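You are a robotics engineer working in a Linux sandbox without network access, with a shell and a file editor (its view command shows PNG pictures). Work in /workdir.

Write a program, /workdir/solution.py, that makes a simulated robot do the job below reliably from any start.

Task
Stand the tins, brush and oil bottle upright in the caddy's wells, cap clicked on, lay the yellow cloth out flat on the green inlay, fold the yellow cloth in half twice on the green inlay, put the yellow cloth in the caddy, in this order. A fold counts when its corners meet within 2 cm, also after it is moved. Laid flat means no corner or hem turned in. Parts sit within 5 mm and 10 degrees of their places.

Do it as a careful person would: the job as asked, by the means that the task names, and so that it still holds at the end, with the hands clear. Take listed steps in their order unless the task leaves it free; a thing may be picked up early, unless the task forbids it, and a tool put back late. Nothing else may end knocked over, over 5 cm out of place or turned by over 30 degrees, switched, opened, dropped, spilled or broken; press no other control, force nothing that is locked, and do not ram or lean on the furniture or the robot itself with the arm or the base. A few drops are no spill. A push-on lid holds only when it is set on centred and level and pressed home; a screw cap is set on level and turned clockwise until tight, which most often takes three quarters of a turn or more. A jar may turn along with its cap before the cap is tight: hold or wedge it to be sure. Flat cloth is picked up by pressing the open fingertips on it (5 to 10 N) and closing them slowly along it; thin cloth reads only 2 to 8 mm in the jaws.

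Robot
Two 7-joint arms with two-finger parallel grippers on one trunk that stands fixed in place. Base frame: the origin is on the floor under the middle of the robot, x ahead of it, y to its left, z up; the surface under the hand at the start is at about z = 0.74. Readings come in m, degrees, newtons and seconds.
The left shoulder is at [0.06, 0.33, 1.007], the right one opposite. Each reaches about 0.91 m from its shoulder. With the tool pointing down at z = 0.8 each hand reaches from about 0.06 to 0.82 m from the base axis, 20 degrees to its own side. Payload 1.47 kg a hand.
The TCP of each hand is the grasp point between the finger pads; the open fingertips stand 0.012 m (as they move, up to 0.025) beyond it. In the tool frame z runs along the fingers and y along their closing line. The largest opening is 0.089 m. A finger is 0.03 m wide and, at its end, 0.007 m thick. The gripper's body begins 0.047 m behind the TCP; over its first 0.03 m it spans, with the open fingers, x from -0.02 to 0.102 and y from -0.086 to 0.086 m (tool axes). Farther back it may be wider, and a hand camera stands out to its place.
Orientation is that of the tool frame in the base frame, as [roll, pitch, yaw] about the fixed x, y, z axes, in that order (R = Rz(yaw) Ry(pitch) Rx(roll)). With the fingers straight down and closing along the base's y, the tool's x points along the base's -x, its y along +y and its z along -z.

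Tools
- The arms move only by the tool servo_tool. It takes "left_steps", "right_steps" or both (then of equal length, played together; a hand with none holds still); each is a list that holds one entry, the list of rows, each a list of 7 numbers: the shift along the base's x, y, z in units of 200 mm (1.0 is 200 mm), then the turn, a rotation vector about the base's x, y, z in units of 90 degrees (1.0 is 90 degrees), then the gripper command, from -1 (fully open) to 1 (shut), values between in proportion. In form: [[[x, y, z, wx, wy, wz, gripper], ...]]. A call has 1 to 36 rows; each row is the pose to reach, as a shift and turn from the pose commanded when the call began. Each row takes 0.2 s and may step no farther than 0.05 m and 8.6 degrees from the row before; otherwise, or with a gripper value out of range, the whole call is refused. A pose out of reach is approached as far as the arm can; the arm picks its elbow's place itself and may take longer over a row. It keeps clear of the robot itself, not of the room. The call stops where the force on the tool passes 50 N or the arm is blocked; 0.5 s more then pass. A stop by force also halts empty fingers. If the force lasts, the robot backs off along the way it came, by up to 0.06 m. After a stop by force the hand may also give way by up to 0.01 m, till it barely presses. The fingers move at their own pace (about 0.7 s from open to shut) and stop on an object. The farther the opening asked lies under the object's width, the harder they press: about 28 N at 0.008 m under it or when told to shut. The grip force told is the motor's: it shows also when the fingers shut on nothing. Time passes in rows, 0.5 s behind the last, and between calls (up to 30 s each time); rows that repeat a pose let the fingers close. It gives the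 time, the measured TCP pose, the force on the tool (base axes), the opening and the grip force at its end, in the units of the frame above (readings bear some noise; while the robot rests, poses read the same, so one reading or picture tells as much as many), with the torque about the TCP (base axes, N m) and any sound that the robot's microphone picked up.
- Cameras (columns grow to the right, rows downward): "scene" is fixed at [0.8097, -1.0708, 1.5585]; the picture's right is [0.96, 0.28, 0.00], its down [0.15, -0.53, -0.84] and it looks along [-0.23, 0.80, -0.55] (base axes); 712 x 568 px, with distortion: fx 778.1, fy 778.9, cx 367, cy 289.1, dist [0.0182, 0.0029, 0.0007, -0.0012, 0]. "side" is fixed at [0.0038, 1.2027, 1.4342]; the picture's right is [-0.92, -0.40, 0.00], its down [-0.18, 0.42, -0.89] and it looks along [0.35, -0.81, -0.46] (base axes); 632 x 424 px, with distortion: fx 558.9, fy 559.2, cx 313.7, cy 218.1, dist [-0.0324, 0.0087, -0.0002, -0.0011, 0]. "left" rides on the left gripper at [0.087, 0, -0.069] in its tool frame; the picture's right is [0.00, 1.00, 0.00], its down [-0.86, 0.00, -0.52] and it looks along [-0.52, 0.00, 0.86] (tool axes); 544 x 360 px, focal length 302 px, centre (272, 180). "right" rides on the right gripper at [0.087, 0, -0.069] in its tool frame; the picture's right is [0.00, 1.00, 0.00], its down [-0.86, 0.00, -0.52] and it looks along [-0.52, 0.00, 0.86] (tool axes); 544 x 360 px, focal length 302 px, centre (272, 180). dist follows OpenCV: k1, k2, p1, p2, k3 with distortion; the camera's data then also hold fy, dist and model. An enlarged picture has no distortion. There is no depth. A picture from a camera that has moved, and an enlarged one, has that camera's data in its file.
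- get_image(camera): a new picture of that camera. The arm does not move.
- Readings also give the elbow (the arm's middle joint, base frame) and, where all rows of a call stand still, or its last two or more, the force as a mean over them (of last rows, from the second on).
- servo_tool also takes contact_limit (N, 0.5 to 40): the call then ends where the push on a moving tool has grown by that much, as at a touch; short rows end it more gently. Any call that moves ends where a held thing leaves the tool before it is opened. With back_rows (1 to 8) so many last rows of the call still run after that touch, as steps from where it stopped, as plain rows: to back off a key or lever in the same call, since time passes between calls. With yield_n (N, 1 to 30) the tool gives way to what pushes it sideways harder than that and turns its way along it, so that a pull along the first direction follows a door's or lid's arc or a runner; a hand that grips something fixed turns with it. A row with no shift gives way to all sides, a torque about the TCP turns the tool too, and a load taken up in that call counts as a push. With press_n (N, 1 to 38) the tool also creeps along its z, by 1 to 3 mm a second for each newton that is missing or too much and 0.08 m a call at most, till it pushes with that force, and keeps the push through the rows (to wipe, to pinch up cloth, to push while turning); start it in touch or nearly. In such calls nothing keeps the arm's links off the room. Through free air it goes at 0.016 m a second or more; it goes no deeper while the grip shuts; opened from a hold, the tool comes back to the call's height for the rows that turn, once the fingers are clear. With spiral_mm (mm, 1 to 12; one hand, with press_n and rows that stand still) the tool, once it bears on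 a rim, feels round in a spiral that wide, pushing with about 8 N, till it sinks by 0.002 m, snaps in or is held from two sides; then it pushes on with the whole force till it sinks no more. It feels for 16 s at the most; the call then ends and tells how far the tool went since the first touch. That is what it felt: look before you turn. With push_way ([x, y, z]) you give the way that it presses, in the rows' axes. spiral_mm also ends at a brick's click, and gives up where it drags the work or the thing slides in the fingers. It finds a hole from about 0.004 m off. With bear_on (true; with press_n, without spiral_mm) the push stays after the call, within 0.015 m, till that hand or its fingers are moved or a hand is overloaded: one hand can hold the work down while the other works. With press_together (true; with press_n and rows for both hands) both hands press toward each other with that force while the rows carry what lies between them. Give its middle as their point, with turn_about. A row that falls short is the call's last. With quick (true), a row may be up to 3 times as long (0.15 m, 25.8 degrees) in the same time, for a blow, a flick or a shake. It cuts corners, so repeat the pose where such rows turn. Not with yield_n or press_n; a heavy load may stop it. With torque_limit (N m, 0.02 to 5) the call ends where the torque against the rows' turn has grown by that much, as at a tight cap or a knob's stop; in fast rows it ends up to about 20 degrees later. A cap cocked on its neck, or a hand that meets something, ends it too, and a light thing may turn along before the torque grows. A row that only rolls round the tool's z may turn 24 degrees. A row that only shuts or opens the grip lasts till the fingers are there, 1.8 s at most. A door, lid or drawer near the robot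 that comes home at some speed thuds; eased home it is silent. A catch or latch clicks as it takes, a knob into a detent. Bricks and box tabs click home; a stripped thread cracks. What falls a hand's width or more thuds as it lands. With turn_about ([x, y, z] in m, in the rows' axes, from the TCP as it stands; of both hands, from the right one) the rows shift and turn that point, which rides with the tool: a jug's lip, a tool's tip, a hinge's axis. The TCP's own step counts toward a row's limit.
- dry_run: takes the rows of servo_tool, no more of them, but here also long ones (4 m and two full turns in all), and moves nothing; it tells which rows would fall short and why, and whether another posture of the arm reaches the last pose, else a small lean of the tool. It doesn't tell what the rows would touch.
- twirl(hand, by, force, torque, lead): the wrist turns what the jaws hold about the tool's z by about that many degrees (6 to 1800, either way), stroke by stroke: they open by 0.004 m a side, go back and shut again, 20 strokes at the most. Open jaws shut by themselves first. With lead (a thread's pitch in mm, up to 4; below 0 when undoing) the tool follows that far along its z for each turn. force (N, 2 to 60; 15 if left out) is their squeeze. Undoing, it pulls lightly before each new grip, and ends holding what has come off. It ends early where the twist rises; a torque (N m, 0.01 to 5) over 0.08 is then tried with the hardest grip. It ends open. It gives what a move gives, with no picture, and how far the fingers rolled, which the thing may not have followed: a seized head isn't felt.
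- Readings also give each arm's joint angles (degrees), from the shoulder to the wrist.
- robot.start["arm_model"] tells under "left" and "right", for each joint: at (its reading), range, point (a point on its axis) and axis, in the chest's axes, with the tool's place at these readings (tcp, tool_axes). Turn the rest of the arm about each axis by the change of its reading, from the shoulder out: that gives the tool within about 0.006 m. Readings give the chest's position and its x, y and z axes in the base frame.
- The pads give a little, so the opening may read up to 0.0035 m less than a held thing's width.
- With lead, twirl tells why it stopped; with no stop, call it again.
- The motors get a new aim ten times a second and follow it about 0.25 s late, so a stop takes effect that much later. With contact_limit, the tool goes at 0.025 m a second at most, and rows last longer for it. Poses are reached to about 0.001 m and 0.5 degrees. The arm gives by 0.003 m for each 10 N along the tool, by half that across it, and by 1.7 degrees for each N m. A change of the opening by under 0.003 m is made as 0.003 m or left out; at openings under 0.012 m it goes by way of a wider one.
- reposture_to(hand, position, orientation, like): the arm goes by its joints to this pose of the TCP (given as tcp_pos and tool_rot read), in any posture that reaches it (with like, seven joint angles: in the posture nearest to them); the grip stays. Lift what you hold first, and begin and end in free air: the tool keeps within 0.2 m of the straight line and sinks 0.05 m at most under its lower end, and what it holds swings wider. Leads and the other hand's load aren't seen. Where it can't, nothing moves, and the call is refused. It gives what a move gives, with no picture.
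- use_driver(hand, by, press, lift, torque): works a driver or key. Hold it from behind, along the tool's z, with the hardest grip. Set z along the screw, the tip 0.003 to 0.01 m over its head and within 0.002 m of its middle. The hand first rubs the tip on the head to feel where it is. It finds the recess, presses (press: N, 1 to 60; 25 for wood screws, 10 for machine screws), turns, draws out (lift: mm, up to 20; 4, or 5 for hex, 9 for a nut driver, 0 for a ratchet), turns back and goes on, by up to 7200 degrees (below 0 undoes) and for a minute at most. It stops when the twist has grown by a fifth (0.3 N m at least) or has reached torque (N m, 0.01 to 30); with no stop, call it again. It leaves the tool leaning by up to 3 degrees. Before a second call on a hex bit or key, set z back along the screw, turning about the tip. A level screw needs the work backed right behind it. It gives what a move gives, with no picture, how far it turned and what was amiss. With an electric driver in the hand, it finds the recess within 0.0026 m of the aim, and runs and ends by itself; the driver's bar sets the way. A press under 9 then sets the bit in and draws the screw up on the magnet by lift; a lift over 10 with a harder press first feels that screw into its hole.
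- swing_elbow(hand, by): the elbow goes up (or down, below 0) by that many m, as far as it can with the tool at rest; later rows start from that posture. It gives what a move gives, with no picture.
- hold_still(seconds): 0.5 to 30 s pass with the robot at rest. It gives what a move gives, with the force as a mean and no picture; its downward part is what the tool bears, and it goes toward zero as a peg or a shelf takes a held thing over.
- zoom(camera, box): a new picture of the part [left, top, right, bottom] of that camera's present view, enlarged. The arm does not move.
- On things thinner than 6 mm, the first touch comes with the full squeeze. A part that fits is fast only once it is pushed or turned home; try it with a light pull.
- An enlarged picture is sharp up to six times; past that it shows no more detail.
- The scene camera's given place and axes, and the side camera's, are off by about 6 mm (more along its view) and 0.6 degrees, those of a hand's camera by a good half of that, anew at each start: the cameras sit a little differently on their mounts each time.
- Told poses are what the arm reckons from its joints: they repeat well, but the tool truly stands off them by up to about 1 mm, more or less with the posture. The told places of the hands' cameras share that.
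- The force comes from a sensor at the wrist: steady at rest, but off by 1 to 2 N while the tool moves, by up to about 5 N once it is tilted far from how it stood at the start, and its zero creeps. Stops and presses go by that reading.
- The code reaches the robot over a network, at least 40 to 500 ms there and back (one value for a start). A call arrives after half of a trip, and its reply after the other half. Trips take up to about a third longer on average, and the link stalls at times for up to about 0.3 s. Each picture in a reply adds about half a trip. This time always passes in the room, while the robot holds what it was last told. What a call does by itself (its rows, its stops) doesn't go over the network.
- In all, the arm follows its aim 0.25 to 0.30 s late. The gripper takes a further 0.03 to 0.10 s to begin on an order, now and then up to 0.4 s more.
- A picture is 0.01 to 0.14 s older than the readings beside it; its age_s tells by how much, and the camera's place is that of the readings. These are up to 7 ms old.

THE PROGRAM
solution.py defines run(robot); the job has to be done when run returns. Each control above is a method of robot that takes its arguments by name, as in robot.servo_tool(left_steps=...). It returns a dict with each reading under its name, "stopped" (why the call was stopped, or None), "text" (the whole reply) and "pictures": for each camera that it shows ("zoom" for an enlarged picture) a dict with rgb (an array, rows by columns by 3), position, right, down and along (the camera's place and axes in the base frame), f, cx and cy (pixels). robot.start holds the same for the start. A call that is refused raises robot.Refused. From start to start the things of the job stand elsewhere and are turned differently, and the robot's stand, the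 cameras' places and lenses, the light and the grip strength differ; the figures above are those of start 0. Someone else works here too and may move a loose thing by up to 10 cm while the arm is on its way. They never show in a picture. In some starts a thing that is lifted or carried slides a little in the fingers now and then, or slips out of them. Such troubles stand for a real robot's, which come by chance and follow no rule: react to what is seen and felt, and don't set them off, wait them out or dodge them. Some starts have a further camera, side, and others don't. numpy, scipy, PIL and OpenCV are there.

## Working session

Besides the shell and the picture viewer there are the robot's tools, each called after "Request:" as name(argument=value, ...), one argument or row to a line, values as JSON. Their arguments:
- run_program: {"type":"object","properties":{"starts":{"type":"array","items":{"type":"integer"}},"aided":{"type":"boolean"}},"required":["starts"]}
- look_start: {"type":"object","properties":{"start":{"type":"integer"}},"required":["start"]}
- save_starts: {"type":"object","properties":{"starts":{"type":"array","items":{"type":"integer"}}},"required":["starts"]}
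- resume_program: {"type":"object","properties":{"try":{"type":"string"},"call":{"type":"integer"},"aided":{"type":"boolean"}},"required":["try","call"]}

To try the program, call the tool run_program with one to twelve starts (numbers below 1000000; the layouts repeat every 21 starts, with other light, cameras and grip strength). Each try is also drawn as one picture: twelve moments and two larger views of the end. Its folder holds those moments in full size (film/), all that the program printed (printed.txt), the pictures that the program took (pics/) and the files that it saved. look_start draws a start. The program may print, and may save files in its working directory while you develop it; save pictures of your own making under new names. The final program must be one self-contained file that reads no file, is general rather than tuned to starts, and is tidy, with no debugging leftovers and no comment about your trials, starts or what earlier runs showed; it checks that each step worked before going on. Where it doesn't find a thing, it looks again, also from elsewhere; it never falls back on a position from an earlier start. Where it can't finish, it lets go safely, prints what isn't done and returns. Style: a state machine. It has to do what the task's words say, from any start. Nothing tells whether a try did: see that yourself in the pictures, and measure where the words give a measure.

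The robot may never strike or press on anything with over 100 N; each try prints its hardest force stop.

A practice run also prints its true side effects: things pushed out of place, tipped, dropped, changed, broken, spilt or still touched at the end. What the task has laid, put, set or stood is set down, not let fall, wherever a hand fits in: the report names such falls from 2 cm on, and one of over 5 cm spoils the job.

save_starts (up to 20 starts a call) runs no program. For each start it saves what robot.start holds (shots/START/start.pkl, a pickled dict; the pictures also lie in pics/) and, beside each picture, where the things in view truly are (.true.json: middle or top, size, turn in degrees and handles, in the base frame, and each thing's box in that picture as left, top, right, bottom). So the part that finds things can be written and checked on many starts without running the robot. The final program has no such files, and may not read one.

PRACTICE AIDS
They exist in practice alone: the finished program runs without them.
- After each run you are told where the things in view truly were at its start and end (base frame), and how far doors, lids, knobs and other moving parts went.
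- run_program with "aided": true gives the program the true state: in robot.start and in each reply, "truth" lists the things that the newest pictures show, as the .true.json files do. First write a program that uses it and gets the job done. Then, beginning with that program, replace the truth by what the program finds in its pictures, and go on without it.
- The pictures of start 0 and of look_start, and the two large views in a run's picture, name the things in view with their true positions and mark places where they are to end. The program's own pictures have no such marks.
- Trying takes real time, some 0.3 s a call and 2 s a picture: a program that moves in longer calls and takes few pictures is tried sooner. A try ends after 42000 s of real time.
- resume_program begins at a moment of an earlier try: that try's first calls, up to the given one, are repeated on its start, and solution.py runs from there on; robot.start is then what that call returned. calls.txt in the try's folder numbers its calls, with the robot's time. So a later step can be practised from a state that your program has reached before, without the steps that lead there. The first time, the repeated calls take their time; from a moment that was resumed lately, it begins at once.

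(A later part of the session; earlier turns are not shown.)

Request:
run_program(
  starts=[138,139,140,141,142,143,144,145,146,147,148,149],
  aided=false,
)

```text
start 138: the program ran to its end; ended at 5301 s after 2510 calls; force stops 0; side effects: none; picture: runs/129_start138/film.png
truly, at the start (base frame, m): polish tin middle [0.385, -0.22, 0.762], turned 150.0 degrees; wax tin middle [0.411, -0.302, 0.762], turned 77.0 degrees; oil bottle middle [0.401, -0.422, 0.782], turned -117.0 degrees; dusting brush middle [0.476, -0.115, 0.748], turned -3.0 degrees; black bottle cap middle [0.35, -0.312, 0.749], turned 123.0 degrees; yellow cloth middle [0.622, -0.017, 0.757], its own corners [[0.582, 0.045, 0.741], [0.517, 0.008, 0.762], [0.657, -0.16, 0.742], [0.693, 0.071, 0.755]], 26% lying open; green inlay top [0.638, 0.177, 0.74], turned -90.0 degrees; caddy top [0.598, -0.288, 0.745], turned -90.0 degrees; caddy middle [0.598, -0.32, 0.753], turned -90.0 degrees; blue t-shirt middle [0.545, 0.332, 0.762], its own corners (two of the hem, then the upper outer ends) [[0.494, 0.309, 0.743], [0.549, 0.338, 0.742], [0.577, 0.27, 0.741], [0.501, 0.447, 0.741]], the middle of its top edge [0.59, 0.367, 0.742], 22% lying open
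truly, at the end (base frame, m): polish tin middle [0.51, -0.416, 0.767], turned 147.0 degrees; wax tin middle [0.579, -0.416, 0.767], turned 77.0 degrees; oil bottle middle [0.642, -0.416, 0.787], turned -115.0 degrees; dusting brush middle [0.698, -0.418, 0.789], turned -76.0 degrees; black bottle cap middle [0.642, -0.416, 0.822], turned 112.0 degrees; yellow cloth middle [0.585, 0.01, 0.751], its own corners [[0.493, 0.021, 0.744], [0.687, 0.101, 0.758], [0.449, -0.073, 0.752], [0.495, -0.072, 0.741]], 34% lying open; green inlay top [0.638, 0.177, 0.74], turned -90.0 degrees; caddy top [0.6, -0.287, 0.745], turned -90.0 degrees; blue t-shirt middle [0.545, 0.332, 0.762], its own corners (two of the hem, then the upper outer ends) [[0.494, 0.309, 0.743], [0.549, 0.338, 0.742], [0.58, 0.27, 0.741], [0.501, 0.447, 0.741]], the middle of its top edge [0.59, 0.367, 0.742], 22% lying open; caddy middle [0.6, -0.32, 0.753], turned -90.0 degrees; folded blue t-shirt middle [0.528, 0.648, 0.771], turned -89.0 degrees
Setback: the cloth has slipped out
Setback: the left hand did not arrive (stopped in row 1 (left hand): the held thing left the tool; the commanded pose is now the measured one)
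Setback: the cloth has slipped out
Not done: the cloth is not folded and in the caddy.

start 139: the program ran to its end; ended at 943 s after 505 calls; force stops 0; side effects: none; picture: runs/129_start139/film.png
truly, at the start (base frame, m): polish tin middle [0.467, -0.174, 0.762], turned -13.0 degrees; wax tin middle [0.411, -0.292, 0.762], turned 1.0 degrees; oil bottle middle [0.47, -0.281, 0.782], turned 25.0 degrees; dusting brush middle [0.51, 0.043, 0.748], turned 21.0 degrees; black bottle cap middle [0.425, -0.379, 0.749], turned 152.0 degrees; yellow cloth middle [0.634, 0.086, 0.762], its own corners [[0.572, 0.148, 0.741], [0.516, 0.092, 0.748], [0.701, 0.002, 0.741], [0.637, 0.131, 0.774]], 18% lying open; green inlay top [0.688, 0.277, 0.74], turned -90.0 degrees; caddy top [0.648, -0.188, 0.745], turned -90.0 degrees; blue t-shirt middle [0.595, 0.432, 0.762], its own corners (two of the hem, then the upper outer ends) [[0.544, 0.409, 0.743], [0.599, 0.438, 0.742], [0.627, 0.37, 0.741], [0.551, 0.547, 0.741]], the middle of its top edge [0.64, 0.467, 0.742], 22% lying open; caddy middle [0.648, -0.22, 0.753], turned -90.0 degrees
truly, at the end (base frame, m): polish tin middle [0.559, -0.317, 0.767], turned -12.0 degrees; wax tin middle [0.629, -0.318, 0.767], turned 1.0 degrees; oil bottle middle [0.691, -0.317, 0.787], turned 25.0 degrees; dusting brush middle [0.747, -0.318, 0.789], turned 60.0 degrees; black bottle cap middle [0.691, -0.317, 0.822], turned 158.0 degrees; yellow cloth middle [0.638, -0.188, 0.749], its own corners [[0.536, -0.12, 0.748], [0.536, -0.125, 0.747], [0.54, -0.117, 0.748], [0.541, -0.118, 0.75]], 25% lying open; green inlay top [0.688, 0.277, 0.74], turned -90.0 degrees; caddy top [0.648, -0.188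, 0.745], turned -90.0 degrees; blue t-shirt middle [0.595, 0.432, 0.762], its own corners (two of the hem, then the upper outer ends) [[0.544, 0.409, 0.743], [0.599, 0.438, 0.742], [0.627, 0.37, 0.741], [0.551, 0.547, 0.741]], the middle of its top edge [0.64, 0.467, 0.742], 22% lying open
The job is done.

start 140: the program ran to its end; ended at 1110 s after 549 calls; force stops 0; side effects: none; picture: runs/129_start140/film.png
truly, at the start (base frame, m): polish tin middle [0.397, -0.172, 0.762], turned -141.0 degrees; wax tin middle [0.399, -0.354, 0.762], turned -179.0 degrees; oil bottle middle [0.41, -0.415, 0.782], turned -35.0 degrees; dusting brush middle [0.403, 0.003, 0.748], turned -14.0 degrees; black bottle cap middle [0.346, -0.107, 0.749], turned -164.0 degrees; yellow cloth middle [0.527, 0.048, 0.76], its own corners [[0.459, 0.07, 0.741], [0.447, -0.049, 0.748], [0.57, -0.025, 0.741], [0.535, 0.195, 0.751]], 22% lying open; green inlay top [0.638, 0.227, 0.74], turned -90.0 degrees; caddy top [0.598, -0.238, 0.745], turned -90.0 degrees; caddy middle [0.598, -0.271, 0.753], turned -90.0 degrees; blue t-shirt middle [0.545, 0.382, 0.762], its own corners (two of the hem, then the upper outer ends) [[0.494, 0.359, 0.743], [0.549, 0.388, 0.742], [0.577, 0.32, 0.741], [0.501, 0.497, 0.741]], the middle of its top edge [0.59, 0.417, 0.742], 22% lying open
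truly, at the end (base frame, m): polish tin middle [0.51, -0.369, 0.767], turned -141.0 degrees; wax tin middle [0.579, -0.369, 0.767], turned -179.0 degrees; oil bottle middle [0.641, -0.368, 0.787], turned -34.0 degrees; dusting brush middle [0.696, -0.368, 0.789], turned -75.0 degrees; black bottle cap middle [0.641, -0.368, 0.822], turned -96.0 degrees; yellow cloth middle [0.596, -0.241, 0.749], its own corners [[0.685, -0.164, 0.749], [0.689, -0.161, 0.753], [0.692, -0.166, 0.758], [0.69, -0.17, 0.75]], 26% lying open; green inlay top [0.638, 0.227, 0.74], turned -90.0 degrees; caddy top [0.598, -0.238, 0.745], turned -90.0 degrees; blue t-shirt middle [0.545, 0.382, 0.762], its own corners (two of the hem, then the upper outer ends) [[0.494, 0.359, 0.743], [0.549, 0.388, 0.742], [0.577, 0.32, 0.741], [0.501, 0.497, 0.741]], the middle of its top edge [0.59, 0.417, 0.742], 22% lying open; caddy middle [0.598, -0.271, 0.753], turned -90.0 degrees
The job is done.

start 141: the program ran to its end; ended at 5636 s after 2910 calls; force stops 0; side effects: none; picture: runs/129_start141/film.png
truly, at the start (base frame, m): polish tin middle [0.492, -0.148, 0.762], turned 144.0 degrees; wax tin middle [0.476, -0.256, 0.762], turned 124.0 degrees; oil bottle middle [0.539, -0.287, 0.782], turned -90.0 degrees; dusting brush middle [0.614, -0.024, 0.748], turned -13.0 degrees; black bottle cap middle [0.487, -0.362, 0.749], turned -146.0 degrees; yellow cloth middle [0.659, 0.06, 0.761], its own corners [[0.604, 0.106, 0.741], [0.542, 0.06, 0.757], [0.719, -0.008, 0.741], [0.669, 0.098, 0.773]], 19% lying open; green inlay top [0.738, 0.277, 0.74], turned -90.0 degrees; caddy top [0.698, -0.188, 0.745], turned -90.0 degrees; caddy middle [0.698, -0.22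, 0.753], turned -90.0 degrees; blue t-shirt middle [0.645, 0.432, 0.762], its own corners (two of the hem, then the upper outer ends) [[0.594, 0.409, 0.743], [0.649, 0.438, 0.742], [0.677, 0.37, 0.741], [0.601, 0.547, 0.741]], the middle of its top edge [0.69, 0.467, 0.742], 22% lying open
truly, at the end (base frame, m): polish tin middle [0.613, -0.312, 0.767], turned 140.0 degrees; wax tin middle [0.683, -0.316, 0.767], turned 120.0 degrees; oil bottle middle [0.743, -0.319, 0.787], turned -93.0 degrees; dusting brush middle [0.799, -0.324, 0.789], turned 56.0 degrees; black bottle cap middle [0.743, -0.319, 0.822], turned -112.0 degrees; yellow cloth middle [0.664, 0.085, 0.745], its own corners [[0.806, 0.256, 0.751], [0.528, 0.277, 0.753], [0.544, -0.073, 0.741], [0.786, -0.037, 0.772]], 75% lying open; green inlay top [0.738, 0.277, 0.74], turned -90.0 degrees; caddy top [0.71, -0.188, 0.745], turned -94.0 degrees; blue t-shirt middle [0.645, 0.432, 0.762], its own corners (two of the hem, then the upper outer ends) [[0.594, 0.409, 0.743], [0.649, 0.438, 0.742], [0.677, 0.37, 0.741], [0.601, 0.547, 0.741]], the middle of its top edge [0.69, 0.467, 0.742], 22% lying open
Setback: the left hand did not arrive (out of reach)
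Setback: the left hand did not arrive (out of reach)
Setback: the right hand did not arrive (out of reach)
Setback: the cloth has slipped out
Setback: the left hand did not arrive (stopped in row 1 (left hand): the arm was blocked (hand on something outside); the commanded pose is now the measured one)
Not done: the cloth is not folded and in the caddy.

start 142: the program ran to its end; ended at 1385 s after 679 calls; force stops 1, the hardest at 50 N; side effects: none; picture: runs/129_start142/film.png
truly, at the start (base frame, m): polish tin middle [0.455, -0.178, 0.762], turned 98.0 degrees; wax tin middle [0.471, -0.38, 0.762], turned -143.0 degrees; oil bottle middle [0.408, -0.391, 0.782], turned -76.0 degrees; dusting brush middle [0.482, -0.035, 0.748], turned 11.0 degrees; black bottle cap middle [0.459, -0.271, 0.749], turned -179.0 degrees; yellow cloth middle [0.668, -0.013, 0.76], its own corners [[0.607, 0.038, 0.741], [0.554, -0.004, 0.759], [0.79, -0.078, 0.744], [0.691, 0.086, 0.741]], 23% lying open; green inlay top [0.688, 0.227, 0.74], turned -90.0 degrees; caddy top [0.648, -0.238, 0.745], turned -90.0 degrees; blue t-shirt middle [0.595, 0.382, 0.762], its own corners (two of the hem, then the upper outer ends) [[0.544, 0.359, 0.743], [0.599, 0.388, 0.742], [0.627, 0.32, 0.741], [0.551, 0.497, 0.741]], the middle of its top edge [0.64, 0.417, 0.742], 22% lying open; caddy middle [0.648, -0.271, 0.753], turned -90.0 degrees
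truly, at the end (base frame, m): polish tin middle [0.56, -0.369, 0.767], turned 98.0 degrees; wax tin middle [0.628, -0.37, 0.767], turned -116.0 degrees; oil bottle middle [0.691, -0.369, 0.787], turned -65.0 degrees; dusting brush middle [0.746, -0.368, 0.789], turned 0.0 degrees; black bottle cap middle [0.691, -0.369, 0.822], turned 161.0 degrees; yellow cloth middle [0.646, -0.242, 0.749], its own corners [[0.541, -0.175, 0.754], [0.546, -0.182, 0.747], [0.549, -0.171, 0.748], [0.549, -0.17, 0.753]], 26% lying open; green inlay top [0.688, 0.227, 0.74], turned -90.0 degrees; caddy top [0.648, -0.238, 0.745], turned -90.0 degrees; blue t-shirt middle [0.595, 0.382, 0.762], its own corners (two of the hem, then the upper outer ends) [[0.544, 0.359, 0.743], [0.599, 0.388, 0.742], [0.627, 0.32, 0.741], [0.551, 0.497, 0.741]], the middle of its top edge [0.64, 0.417, 0.742], 22% lying open; caddy middle [0.648, -0.271, 0.753], turned -90.0 degrees
Setback: the wax tin has slipped out
Setback: the jaws missed the brush
The job is done.

start 143: the program ran to its end; ended at 1127 s after 543 calls; force stops 0; side effects: none; picture: runs/129_start143/film.png
truly, at the start (base frame, m): polish tin middle [0.314, -0.196, 0.762], turned -76.0 degrees; wax tin middle [0.348, -0.378, 0.762], turned 149.0 degrees; oil bottle middle [0.384, -0.199, 0.782], turned -31.0 degrees; dusting brush middle [0.4, -0.062, 0.748], turned 27.0 degrees; black bottle cap middle [0.346, -0.3, 0.749], turned -89.0 degrees; yellow cloth middle [0.591, 0.007, 0.76], its own corners [[0.52, 0.066, 0.741], [0.479, -0.008, 0.75], [0.676, -0.08, 0.741], [0.565, 0.068, 0.779]], 19% lying open; green inlay top [0.588, 0.227, 0.74], turned -90.0 degrees; caddy top [0.548,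 -0.238, 0.745], turned -90.0 degrees; caddy middle [0.548, -0.27, 0.753], turned -90.0 degrees; blue t-shirt middle [0.495, 0.382, 0.762], its own corners (two of the hem, then the upper outer ends) [[0.444, 0.359, 0.743], [0.499, 0.388, 0.742], [0.527, 0.32, 0.741], [0.451, 0.497, 0.741]], the middle of its top edge [0.54, 0.417, 0.742], 22% lying open
truly, at the end (base frame, m): polish tin middle [0.46, -0.366, 0.767], turned -77.0 degrees; wax tin middle [0.529, -0.365, 0.767], turned 148.0 degrees; oil bottle middle [0.591, -0.367, 0.787], turned -32.0 degrees; dusting brush middle [0.646, -0.368, 0.789], turned 74.0 degrees; black bottle cap middle [0.591, -0.367, 0.822], turned -122.0 degrees; yellow cloth middle [0.545, -0.239, 0.749], its own corners [[0.445, -0.166, 0.75], [0.446, -0.168, 0.749], [0.444, -0.177, 0.746], [0.446, -0.171, 0.752]], 26% lying open; green inlay top [0.588, 0.227, 0.74], turned -90.0 degrees; caddy top [0.549, -0.237, 0.745], turned -91.0 degrees; blue t-shirt middle [0.495, 0.382, 0.762], its own corners (two of the hem, then the upper outer ends) [[0.444, 0.359, 0.743], [0.499, 0.388, 0.742], [0.527, 0.32, 0.741], [0.451, 0.497, 0.741]], the middle of its top edge [0.54, 0.417, 0.742], 22% lying open; caddy middle [0.549, -0.269, 0.753], turned -91.0 degrees
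Setback: the wax tin has moved
The job is done.

start 144: the program ran to its end; ended at 984 s after 443 calls; force stops 0; side effects: none; picture: runs/129_start144/film.png
truly, at the start (base frame, m): polish tin middle [0.44, -0.228, 0.762], turned -87.0 degrees; wax tin middle [0.463, -0.407, 0.762], turned -96.0 degrees; oil bottle middle [0.428, -0.479, 0.782], turned 169.0 degrees; dusting brush middle [0.481, -0.057, 0.748], turned -28.0 degrees; black bottle cap middle [0.484, -0.295, 0.749], turned -21.0 degrees; yellow cloth middle [0.683, -0.006, 0.76], its own corners [[0.64, 0.046, 0.741], [0.573, 0.026, 0.759], [0.718, -0.126, 0.741], [0.782, 0.07, 0.742]], 24% lying open; green inlay top [0.688, 0.177, 0.74], turned -90.0 degrees; caddy top [0.648, -0.288, 0.745], turned -90.0 degrees; blue t-shirt middle [0.595, 0.332, 0.762], its own corners (two of the hem, then the upper outer ends) [[0.544, 0.309, 0.743], [0.599, 0.338, 0.742], [0.627, 0.27, 0.741], [0.551, 0.447, 0.741]], the middle of its top edge [0.64, 0.367, 0.742], 22% lying open; caddy middle [0.648, -0.32, 0.753], turned -90.0 degrees
truly, at the end (base frame, m): polish tin middle [0.561, -0.417, 0.767], turned -87.0 degrees; wax tin middle [0.628, -0.417, 0.767], turned -96.0 degrees; oil bottle middle [0.692, -0.417, 0.787], turned 169.0 degrees; dusting brush middle [0.747, -0.417, 0.789], turned -74.0 degrees; black bottle cap middle [0.692, -0.417, 0.822], turned 101.0 degrees; yellow cloth middle [0.647, -0.29, 0.749], its own corners [[0.745, -0.222, 0.746], [0.742, -0.214, 0.749], [0.739, -0.211, 0.749], [0.74, -0.215, 0.748]], 26% lying open; green inlay top [0.688, 0.177, 0.74], turned -90.0 degrees; caddy top [0.648, -0.288, 0.745], turned -90.0 degrees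; blue t-shirt middle [0.595, 0.332, 0.762], its own corners (two of the hem, then the upper outer ends) [[0.544, 0.309, 0.743], [0.599, 0.338, 0.742], [0.627, 0.27, 0.741], [0.551, 0.447, 0.741]], the middle of its top edge [0.64, 0.367, 0.742], 22% lying open; caddy middle [0.648, -0.32, 0.753], turned -90.0 degrees
The job is done.

start 145: the program ran to its end; ended at 1971 s after 920 calls; force stops 0; side effects: none; picture: runs/129_start145/film.png
truly, at the start (base frame, m): polish tin middle [0.464, -0.136, 0.762], turned 93.0 degrees; wax tin middle [0.46, -0.286, 0.762], turned -29.0 degrees; oil bottle middle [0.473, -0.216, 0.782], turned 96.0 degrees; dusting brush middle [0.461, -0.002, 0.748], turned -1.0 degrees; black bottle cap middle [0.403, -0.15, 0.749], turned -163.0 degrees; yellow cloth middle [0.662, 0.104, 0.763], its own corners [[0.605, 0.138, 0.741], [0.547, 0.096, 0.749], [0.746, 0.033, 0.743], [0.708, 0.202, 0.744]], 19% lying open; green inlay top [0.688, 0.327, 0.74], turned -90.0 degrees; caddy top [0.648, -0.138, 0.745], turned -90.0 degrees; caddy middle [0.648, -0.17, 0.753], turned -90.0 degrees
truly, at the end (base frame, m): polish tin middle [0.559, -0.267, 0.767], turned 93.0 degrees; wax tin middle [0.629, -0.267, 0.767], turned -29.0 degrees; oil bottle middle [0.692, -0.267, 0.787], turned 96.0 degrees; dusting brush middle [0.747, -0.267, 0.789], turned -60.0 degrees; black bottle cap middle [0.692, -0.267, 0.822], turned -52.0 degrees; yellow cloth middle [0.635, -0.137, 0.749], its own corners [[0.727, -0.06, 0.748], [0.724, -0.061, 0.746], [0.731, -0.064, 0.746], [0.731, -0.062, 0.758]], 26% lying open; green inlay top [0.688, 0.327, 0.74], turned -90.0 degrees; caddy top [0.648, -0.138, 0.745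], turned -90.0 degrees; blue t-shirt middle [0.594, 0.482, 0.762], its own corners (two of the hem, then the upper outer ends) [[0.544, 0.459, 0.743], [0.599, 0.488, 0.742], [0.627, 0.42, 0.741], [0.551, 0.597, 0.741]], the middle of its top edge [0.64, 0.517, 0.742], 22% lying open
The job is done.

start 146: the program ran to its end; ended at 959 s after 534 calls; force stops 0; side effects: none; picture: runs/129_start146/film.png
truly, at the start (base frame, m): polish tin middle [0.336, -0.2, 0.762], turned 108.0 degrees; wax tin middle [0.317, -0.286, 0.762], turned -179.0 degrees; oil bottle middle [0.387, -0.314, 0.782], turned -77.0 degrees; dusting brush middle [0.469, -0.08, 0.748], turned -9.0 degrees; black bottle cap middle [0.307, -0.386, 0.749], turned 92.0 degrees; yellow cloth middle [0.635, 0.002, 0.758], its own corners [[0.563, 0.061, 0.741], [0.508, 0.003, 0.755], [0.723, -0.069, 0.744], [0.689, 0.071, 0.752]], 27% lying open; green inlay top [0.588, 0.227, 0.74], turned -90.0 degrees; caddy top [0.548, -0.238, 0.745], turned -90.0 degrees; blue t-shirt middle [0.495, 0.382, 0.762], its own corners (two of the hem, then the upper outer ends) [[0.444, 0.359, 0.743], [0.499, 0.388, 0.742], [0.527, 0.32, 0.741], [0.451, 0.497, 0.741]], the middle of its top edge [0.54, 0.417, 0.742], 22% lying open; caddy middle [0.548, -0.27, 0.753], turned -90.0 degrees
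truly, at the end (base frame, m): polish tin middle [0.459, -0.368, 0.767], turned 105.0 degrees; wax tin middle [0.528, -0.368, 0.767], turned -179.0 degrees; oil bottle middle [0.591, -0.368, 0.787], turned -77.0 degrees; dusting brush middle [0.645, -0.368, 0.789], turned -91.0 degrees; black bottle cap middle [0.591, -0.368, 0.822], turned 64.0 degrees; yellow cloth middle [0.549, -0.239, 0.749], its own corners [[0.448, -0.168, 0.749], [0.451, -0.177, 0.746], [0.45, -0.168, 0.748], [0.452, -0.166, 0.749]], 27% lying open; green inlay top [0.588, 0.227, 0.74], turned -90.0 degrees; caddy top [0.548, -0.238, 0.745], turned -90.0 degrees; blue t-shirt middle [0.495, 0.382, 0.762], its own corners (two of the hem, then the upper outer ends) [[0.444, 0.359, 0.743], [0.499, 0.388, 0.742], [0.527, 0.32, 0.741], [0.451, 0.497, 0.741]], the middle of its top edge [0.54, 0.417, 0.742], 22% lying open; caddy middle [0.548, -0.27, 0.753], turned -90.0 degrees
Setback: the polish tin has moved
The job is done.

start 147: the program ran to its end; ended at 2599 s after 1192 calls; force stops 0; side effects: none; picture: runs/129_start147/film.png
truly, at the start (base frame, m): polish tin middle [0.441, -0.191, 0.762], turned -89.0 degrees; wax tin middle [0.433, -0.266, 0.762], turned 114.0 degrees; oil bottle middle [0.434, -0.341, 0.782], turned -84.0 degrees; dusting brush middle [0.481, -0.003, 0.748], turned 17.0 degrees; black bottle cap middle [0.492, -0.379, 0.749], turned 100.0 degrees; yellow cloth middle [0.631, 0.088, 0.763], its own corners [[0.568, 0.133, 0.741], [0.521, 0.071, 0.753], [0.729, 0.063, 0.744], [0.645, 0.188, 0.741]], 21% lying open; green inlay top [0.688, 0.227, 0.74], turned -90.0 degrees; caddy top [0.648, -0.238, 0.745], turned -90.0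 degrees; blue t-shirt middle [0.595, 0.382, 0.762], its own corners (two of the hem, then the upper outer ends) [[0.544, 0.359, 0.743], [0.599, 0.388, 0.742], [0.627, 0.32, 0.741], [0.551, 0.497, 0.741]], the middle of its top edge [0.64, 0.417, 0.742], 22% lying open; caddy middle [0.648, -0.27, 0.753], turned -90.0 degrees
truly, at the end (base frame, m): polish tin middle [0.559, -0.367, 0.767], turned -89.0 degrees; wax tin middle [0.628, -0.368, 0.767], turned 114.0 degrees; oil bottle middle [0.691, -0.368, 0.787], turned -84.0 degrees; dusting brush middle [0.747, -0.367, 0.789], turned 60.0 degrees; black bottle cap middle [0.691, -0.368, 0.822], turned 91.0 degrees; yellow cloth middle [0.649, -0.237, 0.749], its own corners [[0.551, -0.165, 0.752], [0.552, -0.168, 0.75], [0.547, -0.172, 0.75], [0.552, -0.165, 0.754]], 27% lying open; green inlay top [0.688, 0.227, 0.74], turned -90.0 degrees; caddy top [0.648, -0.238, 0.745], turned -90.0 degrees; blue t-shirt middle [0.595, 0.382, 0.762], its own corners (two of the hem, then the upper outer ends) [[0.544, 0.359, 0.743], [0.599, 0.388, 0.742], [0.627, 0.32, 0.741], [0.551, 0.497, 0.741]], the middle of its top edge [0.64, 0.417, 0.742], 22% lying open; caddy middle [0.648, -0.27, 0.753], turned -90.0 degrees
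Setback: the cloth has slipped out
The job is done.

start 148: the program ran to its end; ended at 579 s after 285 calls; force stops 0; side effects: none; picture: runs/129_start148/film.png
truly, at the start (base frame, m): polish tin middle [0.452, -0.123, 0.762], turned -169.0 degrees; wax tin middle [0.474, -0.237, 0.762], turned -139.0 degrees; oil bottle middle [0.457, -0.323, 0.782], turned -27.0 degrees; dusting brush middle [0.471, 0.048, 0.748], turned 33.0 degrees; black bottle cap middle [0.405, -0.233, 0.749], turned 4.0 degrees; yellow cloth middle [0.657, 0.104, 0.759], its own corners [[0.609, 0.146, 0.741], [0.543, 0.116, 0.759], [0.728, 0.013, 0.743], [0.719, 0.21, 0.745]], 24% lying open; green inlay top [0.688, 0.327, 0.74], turned -90.0 degrees; caddy top [0.648, -0.138, 0.745], turned -90.0 degrees; caddy middle [0.648, -0.17, 0.753], turned -90.0 degrees; blue t-shirt middle [0.594, 0.482, 0.762], its own corners (two of the hem, then the upper outer ends) [[0.544, 0.459, 0.743], [0.599, 0.488, 0.742], [0.627, 0.42, 0.741], [0.551, 0.597, 0.741]], the middle of its top edge [0.64, 0.517, 0.742], 22% lying open
truly, at the end (base frame, m): polish tin middle [0.559, -0.267, 0.767], turned -169.0 degrees; wax tin middle [0.628, -0.268, 0.767], turned -143.0 degrees; oil bottle middle [0.457, -0.323, 0.782], turned -27.0 degrees; dusting brush middle [0.581, -0.065, 0.765], turned 87.0 degrees; black bottle cap middle [0.405, -0.233, 0.749], turned 4.0 degrees; yellow cloth middle [0.657, 0.104, 0.759], its own corners [[0.609, 0.146, 0.741], [0.543, 0.116, 0.759], [0.728, 0.013, 0.743], [0.719, 0.21, 0.745]], 24% lying open; green inlay top [0.688, 0.327, 0.74], turned -90.0 degrees; caddy top [0.648, -0.138, 0.745], turned -90.0 degrees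; blue t-shirt middle [0.594, 0.482, 0.762], its own corners (two of the hem, then the upper outer ends) [[0.544, 0.459, 0.743], [0.599, 0.488, 0.742], [0.627, 0.42, 0.741], [0.551, 0.597, 0.741]], the middle of its top edge [0.64, 0.517, 0.742], 22% lying open
Setback: the right hand did not arrive (stopped in row 15 (right hand): the held thing left the tool; the commanded pose is now the measured one)
Setback: the brush has moved
Setback: the brush has moved
Setback: the brush has moved
Setback: the brush has moved
Setback: the brush has moved
Setback: the brush has moved
Setback: the brush has moved
Setback: the brush has moved
Setback: the brush has moved
Setback: the brush has moved
Setback: the brush has moved
Setback: the brush has moved
Setback: the brush has moved
Setback: the brush has moved
Not done: the brush is not in its place; the oil bottle is not in its place; the bottle cap is not in its place; the cloth is not folded and in the caddy.

start 149: the program ran to its end; ended at 5907 s after 3154 calls; force stops 0; side effects: none; picture: runs/129_start149/film.png
truly, at the start (base frame, m): polish tin middle [0.512, -0.211, 0.762], turned -117.0 degrees; wax tin middle [0.519, -0.338, 0.762], turned 34.0 degrees; oil bottle middle [0.472, -0.401, 0.782], turned -4.0 degrees; dusting brush middle [0.526, -0.093, 0.748], turned -3.0 degrees; black bottle cap middle [0.539, -0.406, 0.749], turned -21.0 degrees; yellow cloth middle [0.761, 0.034, 0.759], its own corners [[0.702, 0.039, 0.741], [0.666, -0.016, 0.762], [0.866, -0.01, 0.742], [0.744, 0.146, 0.744]], 21% lying open; green inlay top [0.738, 0.227, 0.74], turned -90.0 degrees; caddy top [0.698, -0.238, 0.745], turned -90.0 degrees; caddy middle [0.698, -0.271, 0.753], turned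 -90.0 degrees
truly, at the end (base frame, m): polish tin middle [0.609, -0.369, 0.767], turned -117.0 degrees; wax tin middle [0.679, -0.37, 0.767], turned -37.0 degrees; oil bottle middle [0.741, -0.369, 0.787], turned -2.0 degrees; dusting brush middle [0.796, -0.37, 0.789], turned -90.0 degrees; black bottle cap middle [0.741, -0.369, 0.822], turned -99.0 degrees; yellow cloth middle [0.703, 0.046, 0.743], its own corners [[0.88, 0.128, 0.768], [0.904, -0.073, 0.754], [0.504, -0.104, 0.754], [0.502, 0.142, 0.758]], 88% lying open; green inlay top [0.738, 0.227, 0.74], turned -90.0 degrees; caddy top [0.7, -0.239, 0.745], turned -91.0 degrees; blue t-shirt middle [0.645, 0.382, 0.762], its own corners (two of the hem, then the upper outer ends) [[0.594, 0.359, 0.743], [0.649, 0.388, 0.742], [0.678, 0.32, 0.741], [0.601, 0.497, 0.741]], the middle of its top edge [0.69, 0.417, 0.742], 22% lying open
Setback: the right hand did not arrive (stopped in row 5 (right hand): the held thing left the tool; the commanded pose is now the measured one)
Setback: the right hand did not arrive (stopped in row 7 (right hand): the held thing left the tool; the commanded pose is now the measured one)
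Setback: the brush does not go home
Setback: the brush has slipped out
Setback: the brush does not go home
Setback: the brush does not go home
Setback: the brush does not go home
Setback: no way was found to carry the oil bottle
Not done: the cloth is not folded and in the caddy.
```

View /workdir/runs/129_start148/film.png

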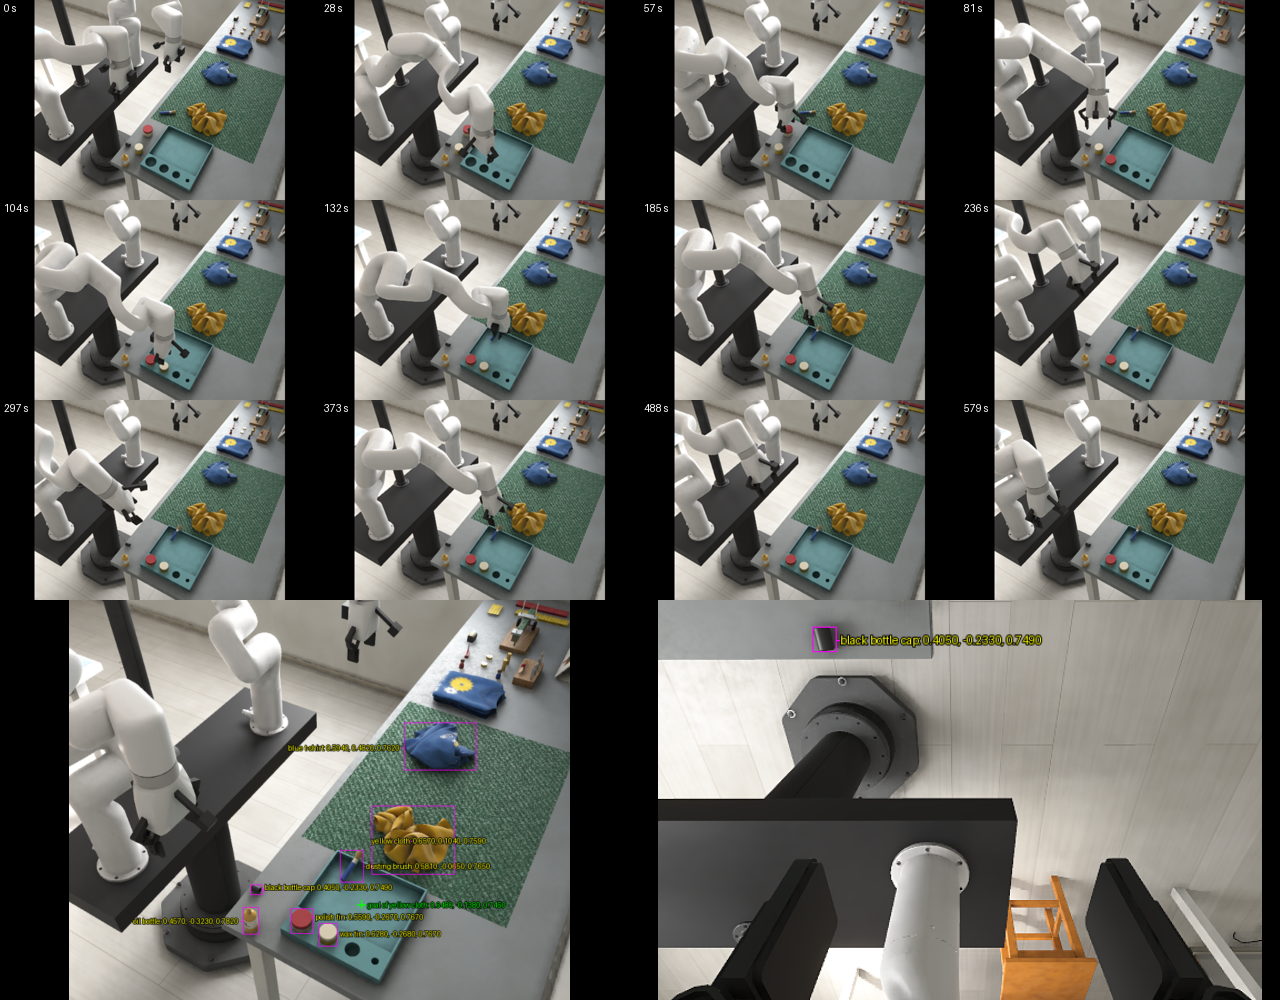

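```bash
cd /workdir; cat src/40_shapes.py src/60_grips.py; for s in 138 141 149 148; do ls runs/129_start$s/pics | wc -l; done; ls runs/129_start148/pics | tail -30 | tr '\n' ' '; sed -n 60,100p runs/129_start148/calls.txt | tr '\n' ';'
```

```text
# ----------------------------------------------------------------------------
# The tins, the brush, the bottle and its cap: turned shapes with coloured bands
# ----------------------------------------------------------------------------

Grasp = collections.namedtuple("Grasp", "width top aslant across")
RESTING = (0.01, 0.01, 0.0002, 0.001, 0.001, 0.25)


def standing(axis):
    return abs(axis[2]) > 0.7


def frame_about(axis):
    first = unit(np.cross(axis, [0.3, 0.5, 0.7]))
    return np.stack([first, np.cross(axis, first), axis], 1)


def beyond(excess):
    """The signed distance to a box, from how far a point lies beyond each pair of its faces."""
    return np.linalg.norm(np.maximum(excess, 0), axis=-1) + np.minimum(excess.max(-1), 0)


class Shape:
    """A solid of revolution. Its profile runs from the middle of the foot to the middle of the top,
    as (height, radius, colour of the stretch that ends there) in mm. Its place is (centre, axis).
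    hold gives its width in the jaws and the heights where they take it: from the top, aslant, across."""

    def __init__(self, name, profile, hold):
        self.name = name
        self.hold = hold
        self.length = max(row[0] for row in profile) / 1000
        self.heights = np.array([0] + [row[0] for row in profile]) / 1000 - self.length / 2
        self.radii = np.array([0] + [row[1] for row in profile]) / 1000
        self.colours = [row[2] for row in profile]
        self.radius = self.radii.max()
        ends = list(zip(self.heights, self.radii))
        self.lying_height, self.lying_rise = max(((r * t - u * s) / (t - s), (u - r) / (t - s))
                                                 for s, r in ends if s < 0 for t, u in ends if t > 0)

    def lying(self, yaw):
        """The axis when the shape lies on its side with its top toward the yaw."""
        return unit(at(heading(yaw), self.lying_rise))

    def resting_axes(self):
        on_end = [UP] if self.length > 2 * self.hold.width else [UP, -UP]
        return on_end + [self.lying(yaw) for yaw in range(0, 360, 15)]

    def stretches(self):
        """Each stretch of the profile: its ends (height, radius), its outward normal and its colour."""
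        ends = np.stack([self.heights, self.radii], 1)
        return [(a, b, across(unit(b - a)), colour) for a, b, colour in zip(ends, ends[1:], self.colours)]

    def skin(self):
        """Points of the surface in the shape's own axes, with their normals, areas and colours."""
        out = ring((0, 0, 0), 1, 14)[0]
        rows = []
        for a, b, n, colour in self.stretches():
            count = int(np.ceil(norm(b - a) / 0.007))
            for s, r in np.linspace(a, b, 2 * count + 1)[1::2]:
                rows += [(s * UP + r * o, n[0] * UP + n[1] * o, r * norm(b - a) / count, colour) for o in out]
        return [np.array(column) for column in zip(*rows)]

    def likeness(self, view, centres, axis):
        """How well the picture's colours suit the shape at each centre: 1 is all of it and nothing round it."""
        points, normals, areas, colours = self.skin
        frame = frame_about(axis)
        facing = normals @ frame.T @ unit(view.position - centres.mean(0))
        beside = points + 0.004 * normals
        rim = ((np.abs(facing) < 0.3)
               & ((np.linalg.norm(beside[:, :2], axis=1) > self.radius) | (np.abs(beside[:, 2]) > self.length / 2)))
        known = np.isin(colours, list(view.colours))
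        score = np.zeros(len(centres))
        for offsets, weights, sign in ((points, areas * np.maximum(facing - 0.2, 0), 1), (beside, areas * rim, -0.8)):
            total = (weights * known).sum() + 0.6 * (weights * ~known).sum() + 1e-12
            for colour in set(colours[known & (weights > 0)]):
                chosen = (colours == colour) & (weights > 0)
                values = view.sample(view.colours[colour], centres[:, None] + offsets[chosen] @ frame.T)
                score += sign * values @ weights[chosen] / total
        return score

    def half_height(self, axis):
        return self.length / 2 if standing(axis) else self.lying_height

    def distance(self, place, points):
        """From each point to the cylinders that enclose the shape's stretches."""
        along = (points - place[0]) @ place[1]
        off = np.linalg.norm(points - place[0] - along[..., None] * place[1], axis=-1)
        along, off = along[..., None], off[..., None]
        return beyond(np.stack([np.maximum(self.heights[:-1] - along, along - self.heights[1:]),
                                off - np.maximum(self.radii[:-1], self.radii[1:])], -1)).min(-1)

    def rims(self, place):
        """Points round the shape's widest cylinder."""
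        points = np.vstack([ring(s * self.length * UP, self.radius, 12)[0] for s in (-0.5, -0.17, 0.17, 0.5)])
        return place[0] + points @ frame_about(place[1]).T

    def edges(self, place, eye):
        """Points and tangents of the outline and of the bands' borders, as seen from the eye."""
        centre, axis = place
        height = (eye - centre) @ axis
        toward = eye - centre - height * axis + 1e-6 * np.cross(axis, [0.3, 0.5, 0.7])
        off, toward = norm(toward), unit(toward)
        aside = np.cross(axis, toward)
        points, tangents = [], []
        stretches = self.stretches()
        for (_, (s, r), before, colour), (_, _, after, next_colour) in zip(stretches, stretches[1:]):
            a = np.linspace(0, 2 * np.pi, int(r * 2400) + 8, endpoint=False)
            facing = [n[0] * (height - s) + n[1] * (off * np.cos(a) - r) > 0 for n in (before, after)]
            convex = before[0] * after[1] - before[1] * after[0] < 0
            a = a[(convex & (facing[0] != facing[1])) | ((colour != next_colour) & facing[0] & facing[1])]
            out = np.outer(np.cos(a), toward) + np.outer(np.sin(a), aside)
            points.append(centre + s * axis + r * out)
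            tangents.append(np.cross(axis, out))
        for (s0, r0), (s1, r1), n, _ in stretches:
            cosine = (n[1] * r0 - n[0] * (height - s0)) / (n[1] * off + 1e-12)
            if abs(cosine) < 0.95 and s1 - s0 > 0.003:
                for sign in (-1, 1):
                    out = cosine * toward + sign * np.sqrt(1 - cosine ** 2) * aside
                    p, t = line(s0 * axis + r0 * out, s1 * axis + r1 * out, int((s1 - s0) * 450) + 3)
                    points.append(centre + p[1:-1])
                    tangents.append(t[1:-1])
        return np.vstack(points), np.vstack(tangents)

    def fit(self, place, views, spread=RESTING, slide=0.006, frame=np.eye(3), above=0.0):
        """The place that suits the pictures' edges, and how well. spread tells how free the shift along
        and the turn about the frame's axes are; what lies under the height `above` is hidden."""
        centre, axis = place

        def turn(x):
            return turning(frame @ x[3:])

        def edges(x, view):
            middle = centre + frame @ x[:3]
            points, tangents = self.edges((middle, turn(x) @ axis), view.position)
            shown = points[:, 2] >= min(above, points[:, 2].max())
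            return (points[shown] - middle) @ turn(x), tangents[shown]

        x, share = fit_edges(views, edges, lambda x, _, p: centre + frame @ x[:3] + p @ turn(x).T, spread, slide)
        return (centre + frame @ x[:3], turn(x) @ axis), share


POLISH = Shape("polish tin", [(0, 24, "grey"), (5, 24, "grey"), (30.4, 24, "cream"), (33.5, 24.2, "grey"),
                              (43, 24.2, "red"), (44, 23.2, "red"), (44, 0, "red")], Grasp(0.047, 0.027, 0.032, 0.022))
WAX = Shape("wax tin", [(0, 19.7, "grey"), (7.4, 19.7, "grey"), (32.5, 19.7, "yellow"), (35.6, 19.9, "grey"),
                        (44, 19.9, "cream"), (45, 18.9, "cream"), (45, 0, "cream")], Grasp(0.039, 0.027, 0.032, 0.022))
BRUSH = Shape("brush", [(0, 6, "blue"), (1, 7.1, "blue"), (52.5, 7.1, "blue"), (64.7, 7.2, "steel"),
                        (81.3, 9.4, "tan"), (87, 8.2, "tan"), (87, 0, "tan")], Grasp(0.014, 0.05, 0.051, 0.034))
BOTTLE = Shape("oil bottle", [(0, 15.6, "yellow"), (22.2, 15.6, "yellow"), (50.8, 15.6, "cream"),
                              (55.3, 15.6, "yellow"), (62.5, 11.8, "yellow"), (67.9, 6, "yellow"), (72.3, 6, "yellow"),
                              (83.6, 2.1, "yellow"), (83.6, 0, "yellow")], Grasp(0.03, 0.031, 0.042, 0.03))
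CAP = Shape("bottle cap", [(0, 6.3, "hole"), (0, 9, "black"), (21, 9, "black"), (22, 8, "black"), (22, 0, "black")],
            Grasp(0.018, 0.008, 0.014, 0.011))
CAP_SEAT = 0.067
PARTS = (POLISH, WAX, BRUSH, BOTTLE, CAP)


# ----------------------------------------------------------------------------
# Planning how a part is taken, carried and put
# ----------------------------------------------------------------------------

# A grip's style: the height on the part where the fingers end, their angle from its axis, the camera's side,
# the width between the jaws, whether they take the part by its ends, and how far off the middle of their pads.
Style = collections.namedtuple("Style", "height angle flip width by_ends off")
Route = collections.namedtuple("Route", "width take way put start goal")


def grip_pose(shape, place, style, side, margin):
    """The right hand's pose that holds the shape; side is the direction from its axis toward the hand."""
    centre, axis = place
    c, s = heading(style.angle)
    z, x = -c * axis - s * side, s * axis - c * side
    past = PAD if s < 0.01 else min(shape.hold.width / 2 - 0.0015, 0.012)
    if style.by_ends:
        x = np.cross(axis, z)
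        tip = centre - past * side
    else:
        tip = centre + (style.height - shape.length / 2) * axis - past * side - PAD * np.sign(90 - style.angle) * x
    tip, x = tip + style.off * x, style.flip * x
    return pose_of("right", tip - tip_length(style.width) * z, np.stack([x, np.cross(z, x), z], 1), style.width + margin)


class Planner:
    """Ways to move one part in the room as it is now."""

    def __init__(self, room, shape):
        self.room, self.shape = room, shape
        self.known = {}

    def clearance(self, centres, radii=0.0):
        return self.room.clearance(centres, radii, without=self.shape)

    def stances(self, place, style, margins):
        """The poses of a style that are in reach and clear of the room, with their costs, cheapest first."""
        key = (*place[0], *place[1], *style, *margins)
        if key in self.known:
        axis, found = place[1], []
        for side in [at(heading(a), 0) for a in range(0, 360, 15)] if standing(axis) else [UP]:
            for rank, margin in enumerate(margins):
                q = grip_pose(self.shape, place, style, unit(side - (side @ axis) * axis), margin)
                cost = strain("right", q) + strain("right", moved(q, 0.05 * UP))
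                if norm(q[4:6]) > 75 or cost == np.inf or self.clearance(*wrist_spheres("right", q)) < 0:
                    break
                centres, radii = hand_spheres(q)
                near = self.clearance(centres + np.array([0.006, 0.02, 0.04])[:, None, None] * UP, radii)
                if near > 0.003 and self.clearance(centres, radii) > 0.0005:
                    found.append((cost + 0.5 * rank + 200 * max(0, 0.007 - near) + 8 * self.room.bumped(q), q))
                    if near > 0.007:
                        break
        self.known[key] = sorted(found, key=lambda f: f[0])[:8]

    def grips(self, start, goal):
        """Pairs of poses that take the part at the start and put it at the goal, with costs, cheapest first."""
        hold, length, found = self.shape.hold, self.shape.length, []
        holds = [(hold.top, 0), (hold.across, 90), (length - hold.top, 180)]
        if self.room.caddy.over_tray(start[0]):
            holds += [(hold.aslant, a) for a in (33, 38, 43, 48)] + [(length - max(hold.aslant, 0.0215), a) for a in (135, 140)]
        cramped = (self.clearance(self.shape.rims(start) + 0.015 * UP) < 0.0145
                   or any(norm(bump[:2] - start[0][:2]) < 0.03 for bump in self.room.bumps))
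        offs = (0, 0.006, -0.006, 0.0115, -0.0115) if cramped else (0,)
        styles = [Style(*how, flip, hold.width, False, off) for how in holds for flip in (1, -1) for off in offs]
        if length < 0.05 and not standing(start[1]) and not standing(goal[1]):
            styles += [Style(0, 90, flip, length, True, off) for flip in (1, -1) for off in offs]
        for style in styles:
            takes = self.stances(start, style, (0.022, 0.013, 0.008))
            puts = self.stances(goal, style, (0.012,)) if takes else []
            awkward = style.by_ends + 150 * abs(style.off)
            found += [(a + b + awkward + norm(take[3:6] - put[3:6]) / 200 + abs(take[3]) / 400, style.width, take, put)
                      for (a, take), (b, put) in itertools.product(takes, puts)]
        return sorted(found, key=lambda f: f[0])

    def way(self, start, take, put, mouth):
        """The lowest clear way from above the pose `take` to above `put`, where the part's foot is over `mouth`.
        It leaves the part room to slide a little in the fingers."""
        held = (self.shape.rims(start) - take[:3]) @ axes(take)

        def lifted(q, foot):
            return moved(q, UP * max(0.01, foot - (q[:3] + held @ axes(q).T)[:, 2].min()))

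        def gap(q):
            return self.clearance(q[:3] + held @ axes(q).T)

        def clear(a, b, least):
            count = int(max(norm(a[:3] - b[:3]) / 0.008, norm(a[3:6] - b[3:6]) / 6)) + 2
            return all(gap(q) > least and self.clearance(*hand_spheres(q)) > 0.0065 for q in np.linspace(a, b, count))

        aside = at(across(unit(put[:2] - take[:2])), 0)
        for extra, roomy in itertools.product((0, 0.017, 0.037, 0.06, 0.08), (0.015, 0.0)):
            level = self.room.caddy.top[2] + 0.018 + extra
            first, last = lifted(take, level), lifted(put, max(level, mouth + 0.012))
            least = max(0.0065, min(roomy, gap(first) - 0.001, gap(last) - 0.001))
            if not (clear(first, first, least) and clear(last, last, least)):
                continue
            if clear(first, last, least):
                return [first, last]
            for off, share in itertools.product((0, 0.05, -0.05, 0.1, -0.1), (0.7, 0.4, 1.0, 0.0)):
                via = moved(first + share * (last - first), off * aside, z=last[2] if share > 0.5 else None)
                if in_reach("right", via) and clear(first, via, least) and clear(via, last, least):
                    return [first, via, via, last]
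        return None

    def stopovers(self, start, goal):
        """Places in the tray that the part can be brought to, first those from which it goes on best,
        then those from which a broad one can at least be stood up in the tray."""
        shape, found = self.shape, []
        broad, upright = shape.hold.width > 0.02, (self.room.caddy.tray() + shape.half_height(UP) * UP, UP)
        ways = [shape.lying(yaw) for yaw in range(0, 360, 30)] + [UP] * broad
        if (start[1][2] < -0.7 or shape is CAP and start[1][2] > 0.7) and not self.room.caddy.over_tray(start[0]):
            ways.append(start[1])
        for x, axis in itertools.product((-0.06, 0.0, 0.06), ways):
            place = (self.room.caddy.tray(x) + shape.half_height(axis) * UP, axis)
            other = norm(place[0] - start[0]) > 0.03 or axis @ start[1] < 0.95
            there = other and self.clearance(shape.rims(place) + 0.02 * UP) > 0.012 and self.grips(start, place)
            if there:
                onward = self.grips(place, goal)
                rising = broad and not onward and not standing(axis) and self.grips(place, upright)
                rest = 2 * onward[0][0] if onward else 25 + 2 * rising[0][0] if rising else 50
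                found.append((there[0][0] + rest + abs(x), place))
        return [place for _, place in sorted(found, key=lambda f: f[0])]
716
838
1012
228
289_zoom.json 289_zoom.png 293_right.json 293_right.png 294_zoom.json 294_zoom.png 298_right.json 298_right.png 302_right.json 302_right.png 304_right.json 304_right.png 305_zoom.json 305_zoom.png 309_right.json 309_right.png 310_zoom.json 310_zoom.png 316_right.json 316_right.png 318_right.json 318_right.png 320_right.json 320_right.png 321_zoom.json 321_zoom.png 325_right.json 325_right.png 326_zoom.json 326_zoom.png 60 111.0 s zoom;61 117.5 s dry_run;62 121.0 s servo_tool;63 121.3 s get_image;64 121.8 s zoom;65 124.5 s servo_tool;66 126.4 s servo_tool;67 130.1 s servo_tool;68 131.6 s servo_tool;69 133.3 s servo_tool;70 136.6 s servo_tool;71 136.9 s get_image;72 140.1 s servo_tool;73 141.8 s reposture_to;74 142.1 s get_image;75 146.5 s servo_tool;76 146.8 s get_image;77 147.4 s zoom;78 155.2 s dry_run;79 159.8 s servo_tool;80 161.8 s servo_tool;81 162.2 s get_image;82 162.7 s zoom;83 164.4 s servo_tool;84 166.0 s servo_tool;85 170.1 s servo_tool;86 175.8 s reposture_to;87 176.2 s get_image;88 179.3 s servo_tool;89 180.8 s reposture_to;90 181.1 s get_image;91 185.2 s servo_tool;92 185.6 s get_image;93 186.2 s zoom;94 187.7 s dry_run;95 192.9 s servo_tool;96 194.7 s servo_tool;97 195.1 s get_image;98 195.6 s zoom;99 197.3 s servo_tool;100 199.7 s servo_tool;
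```

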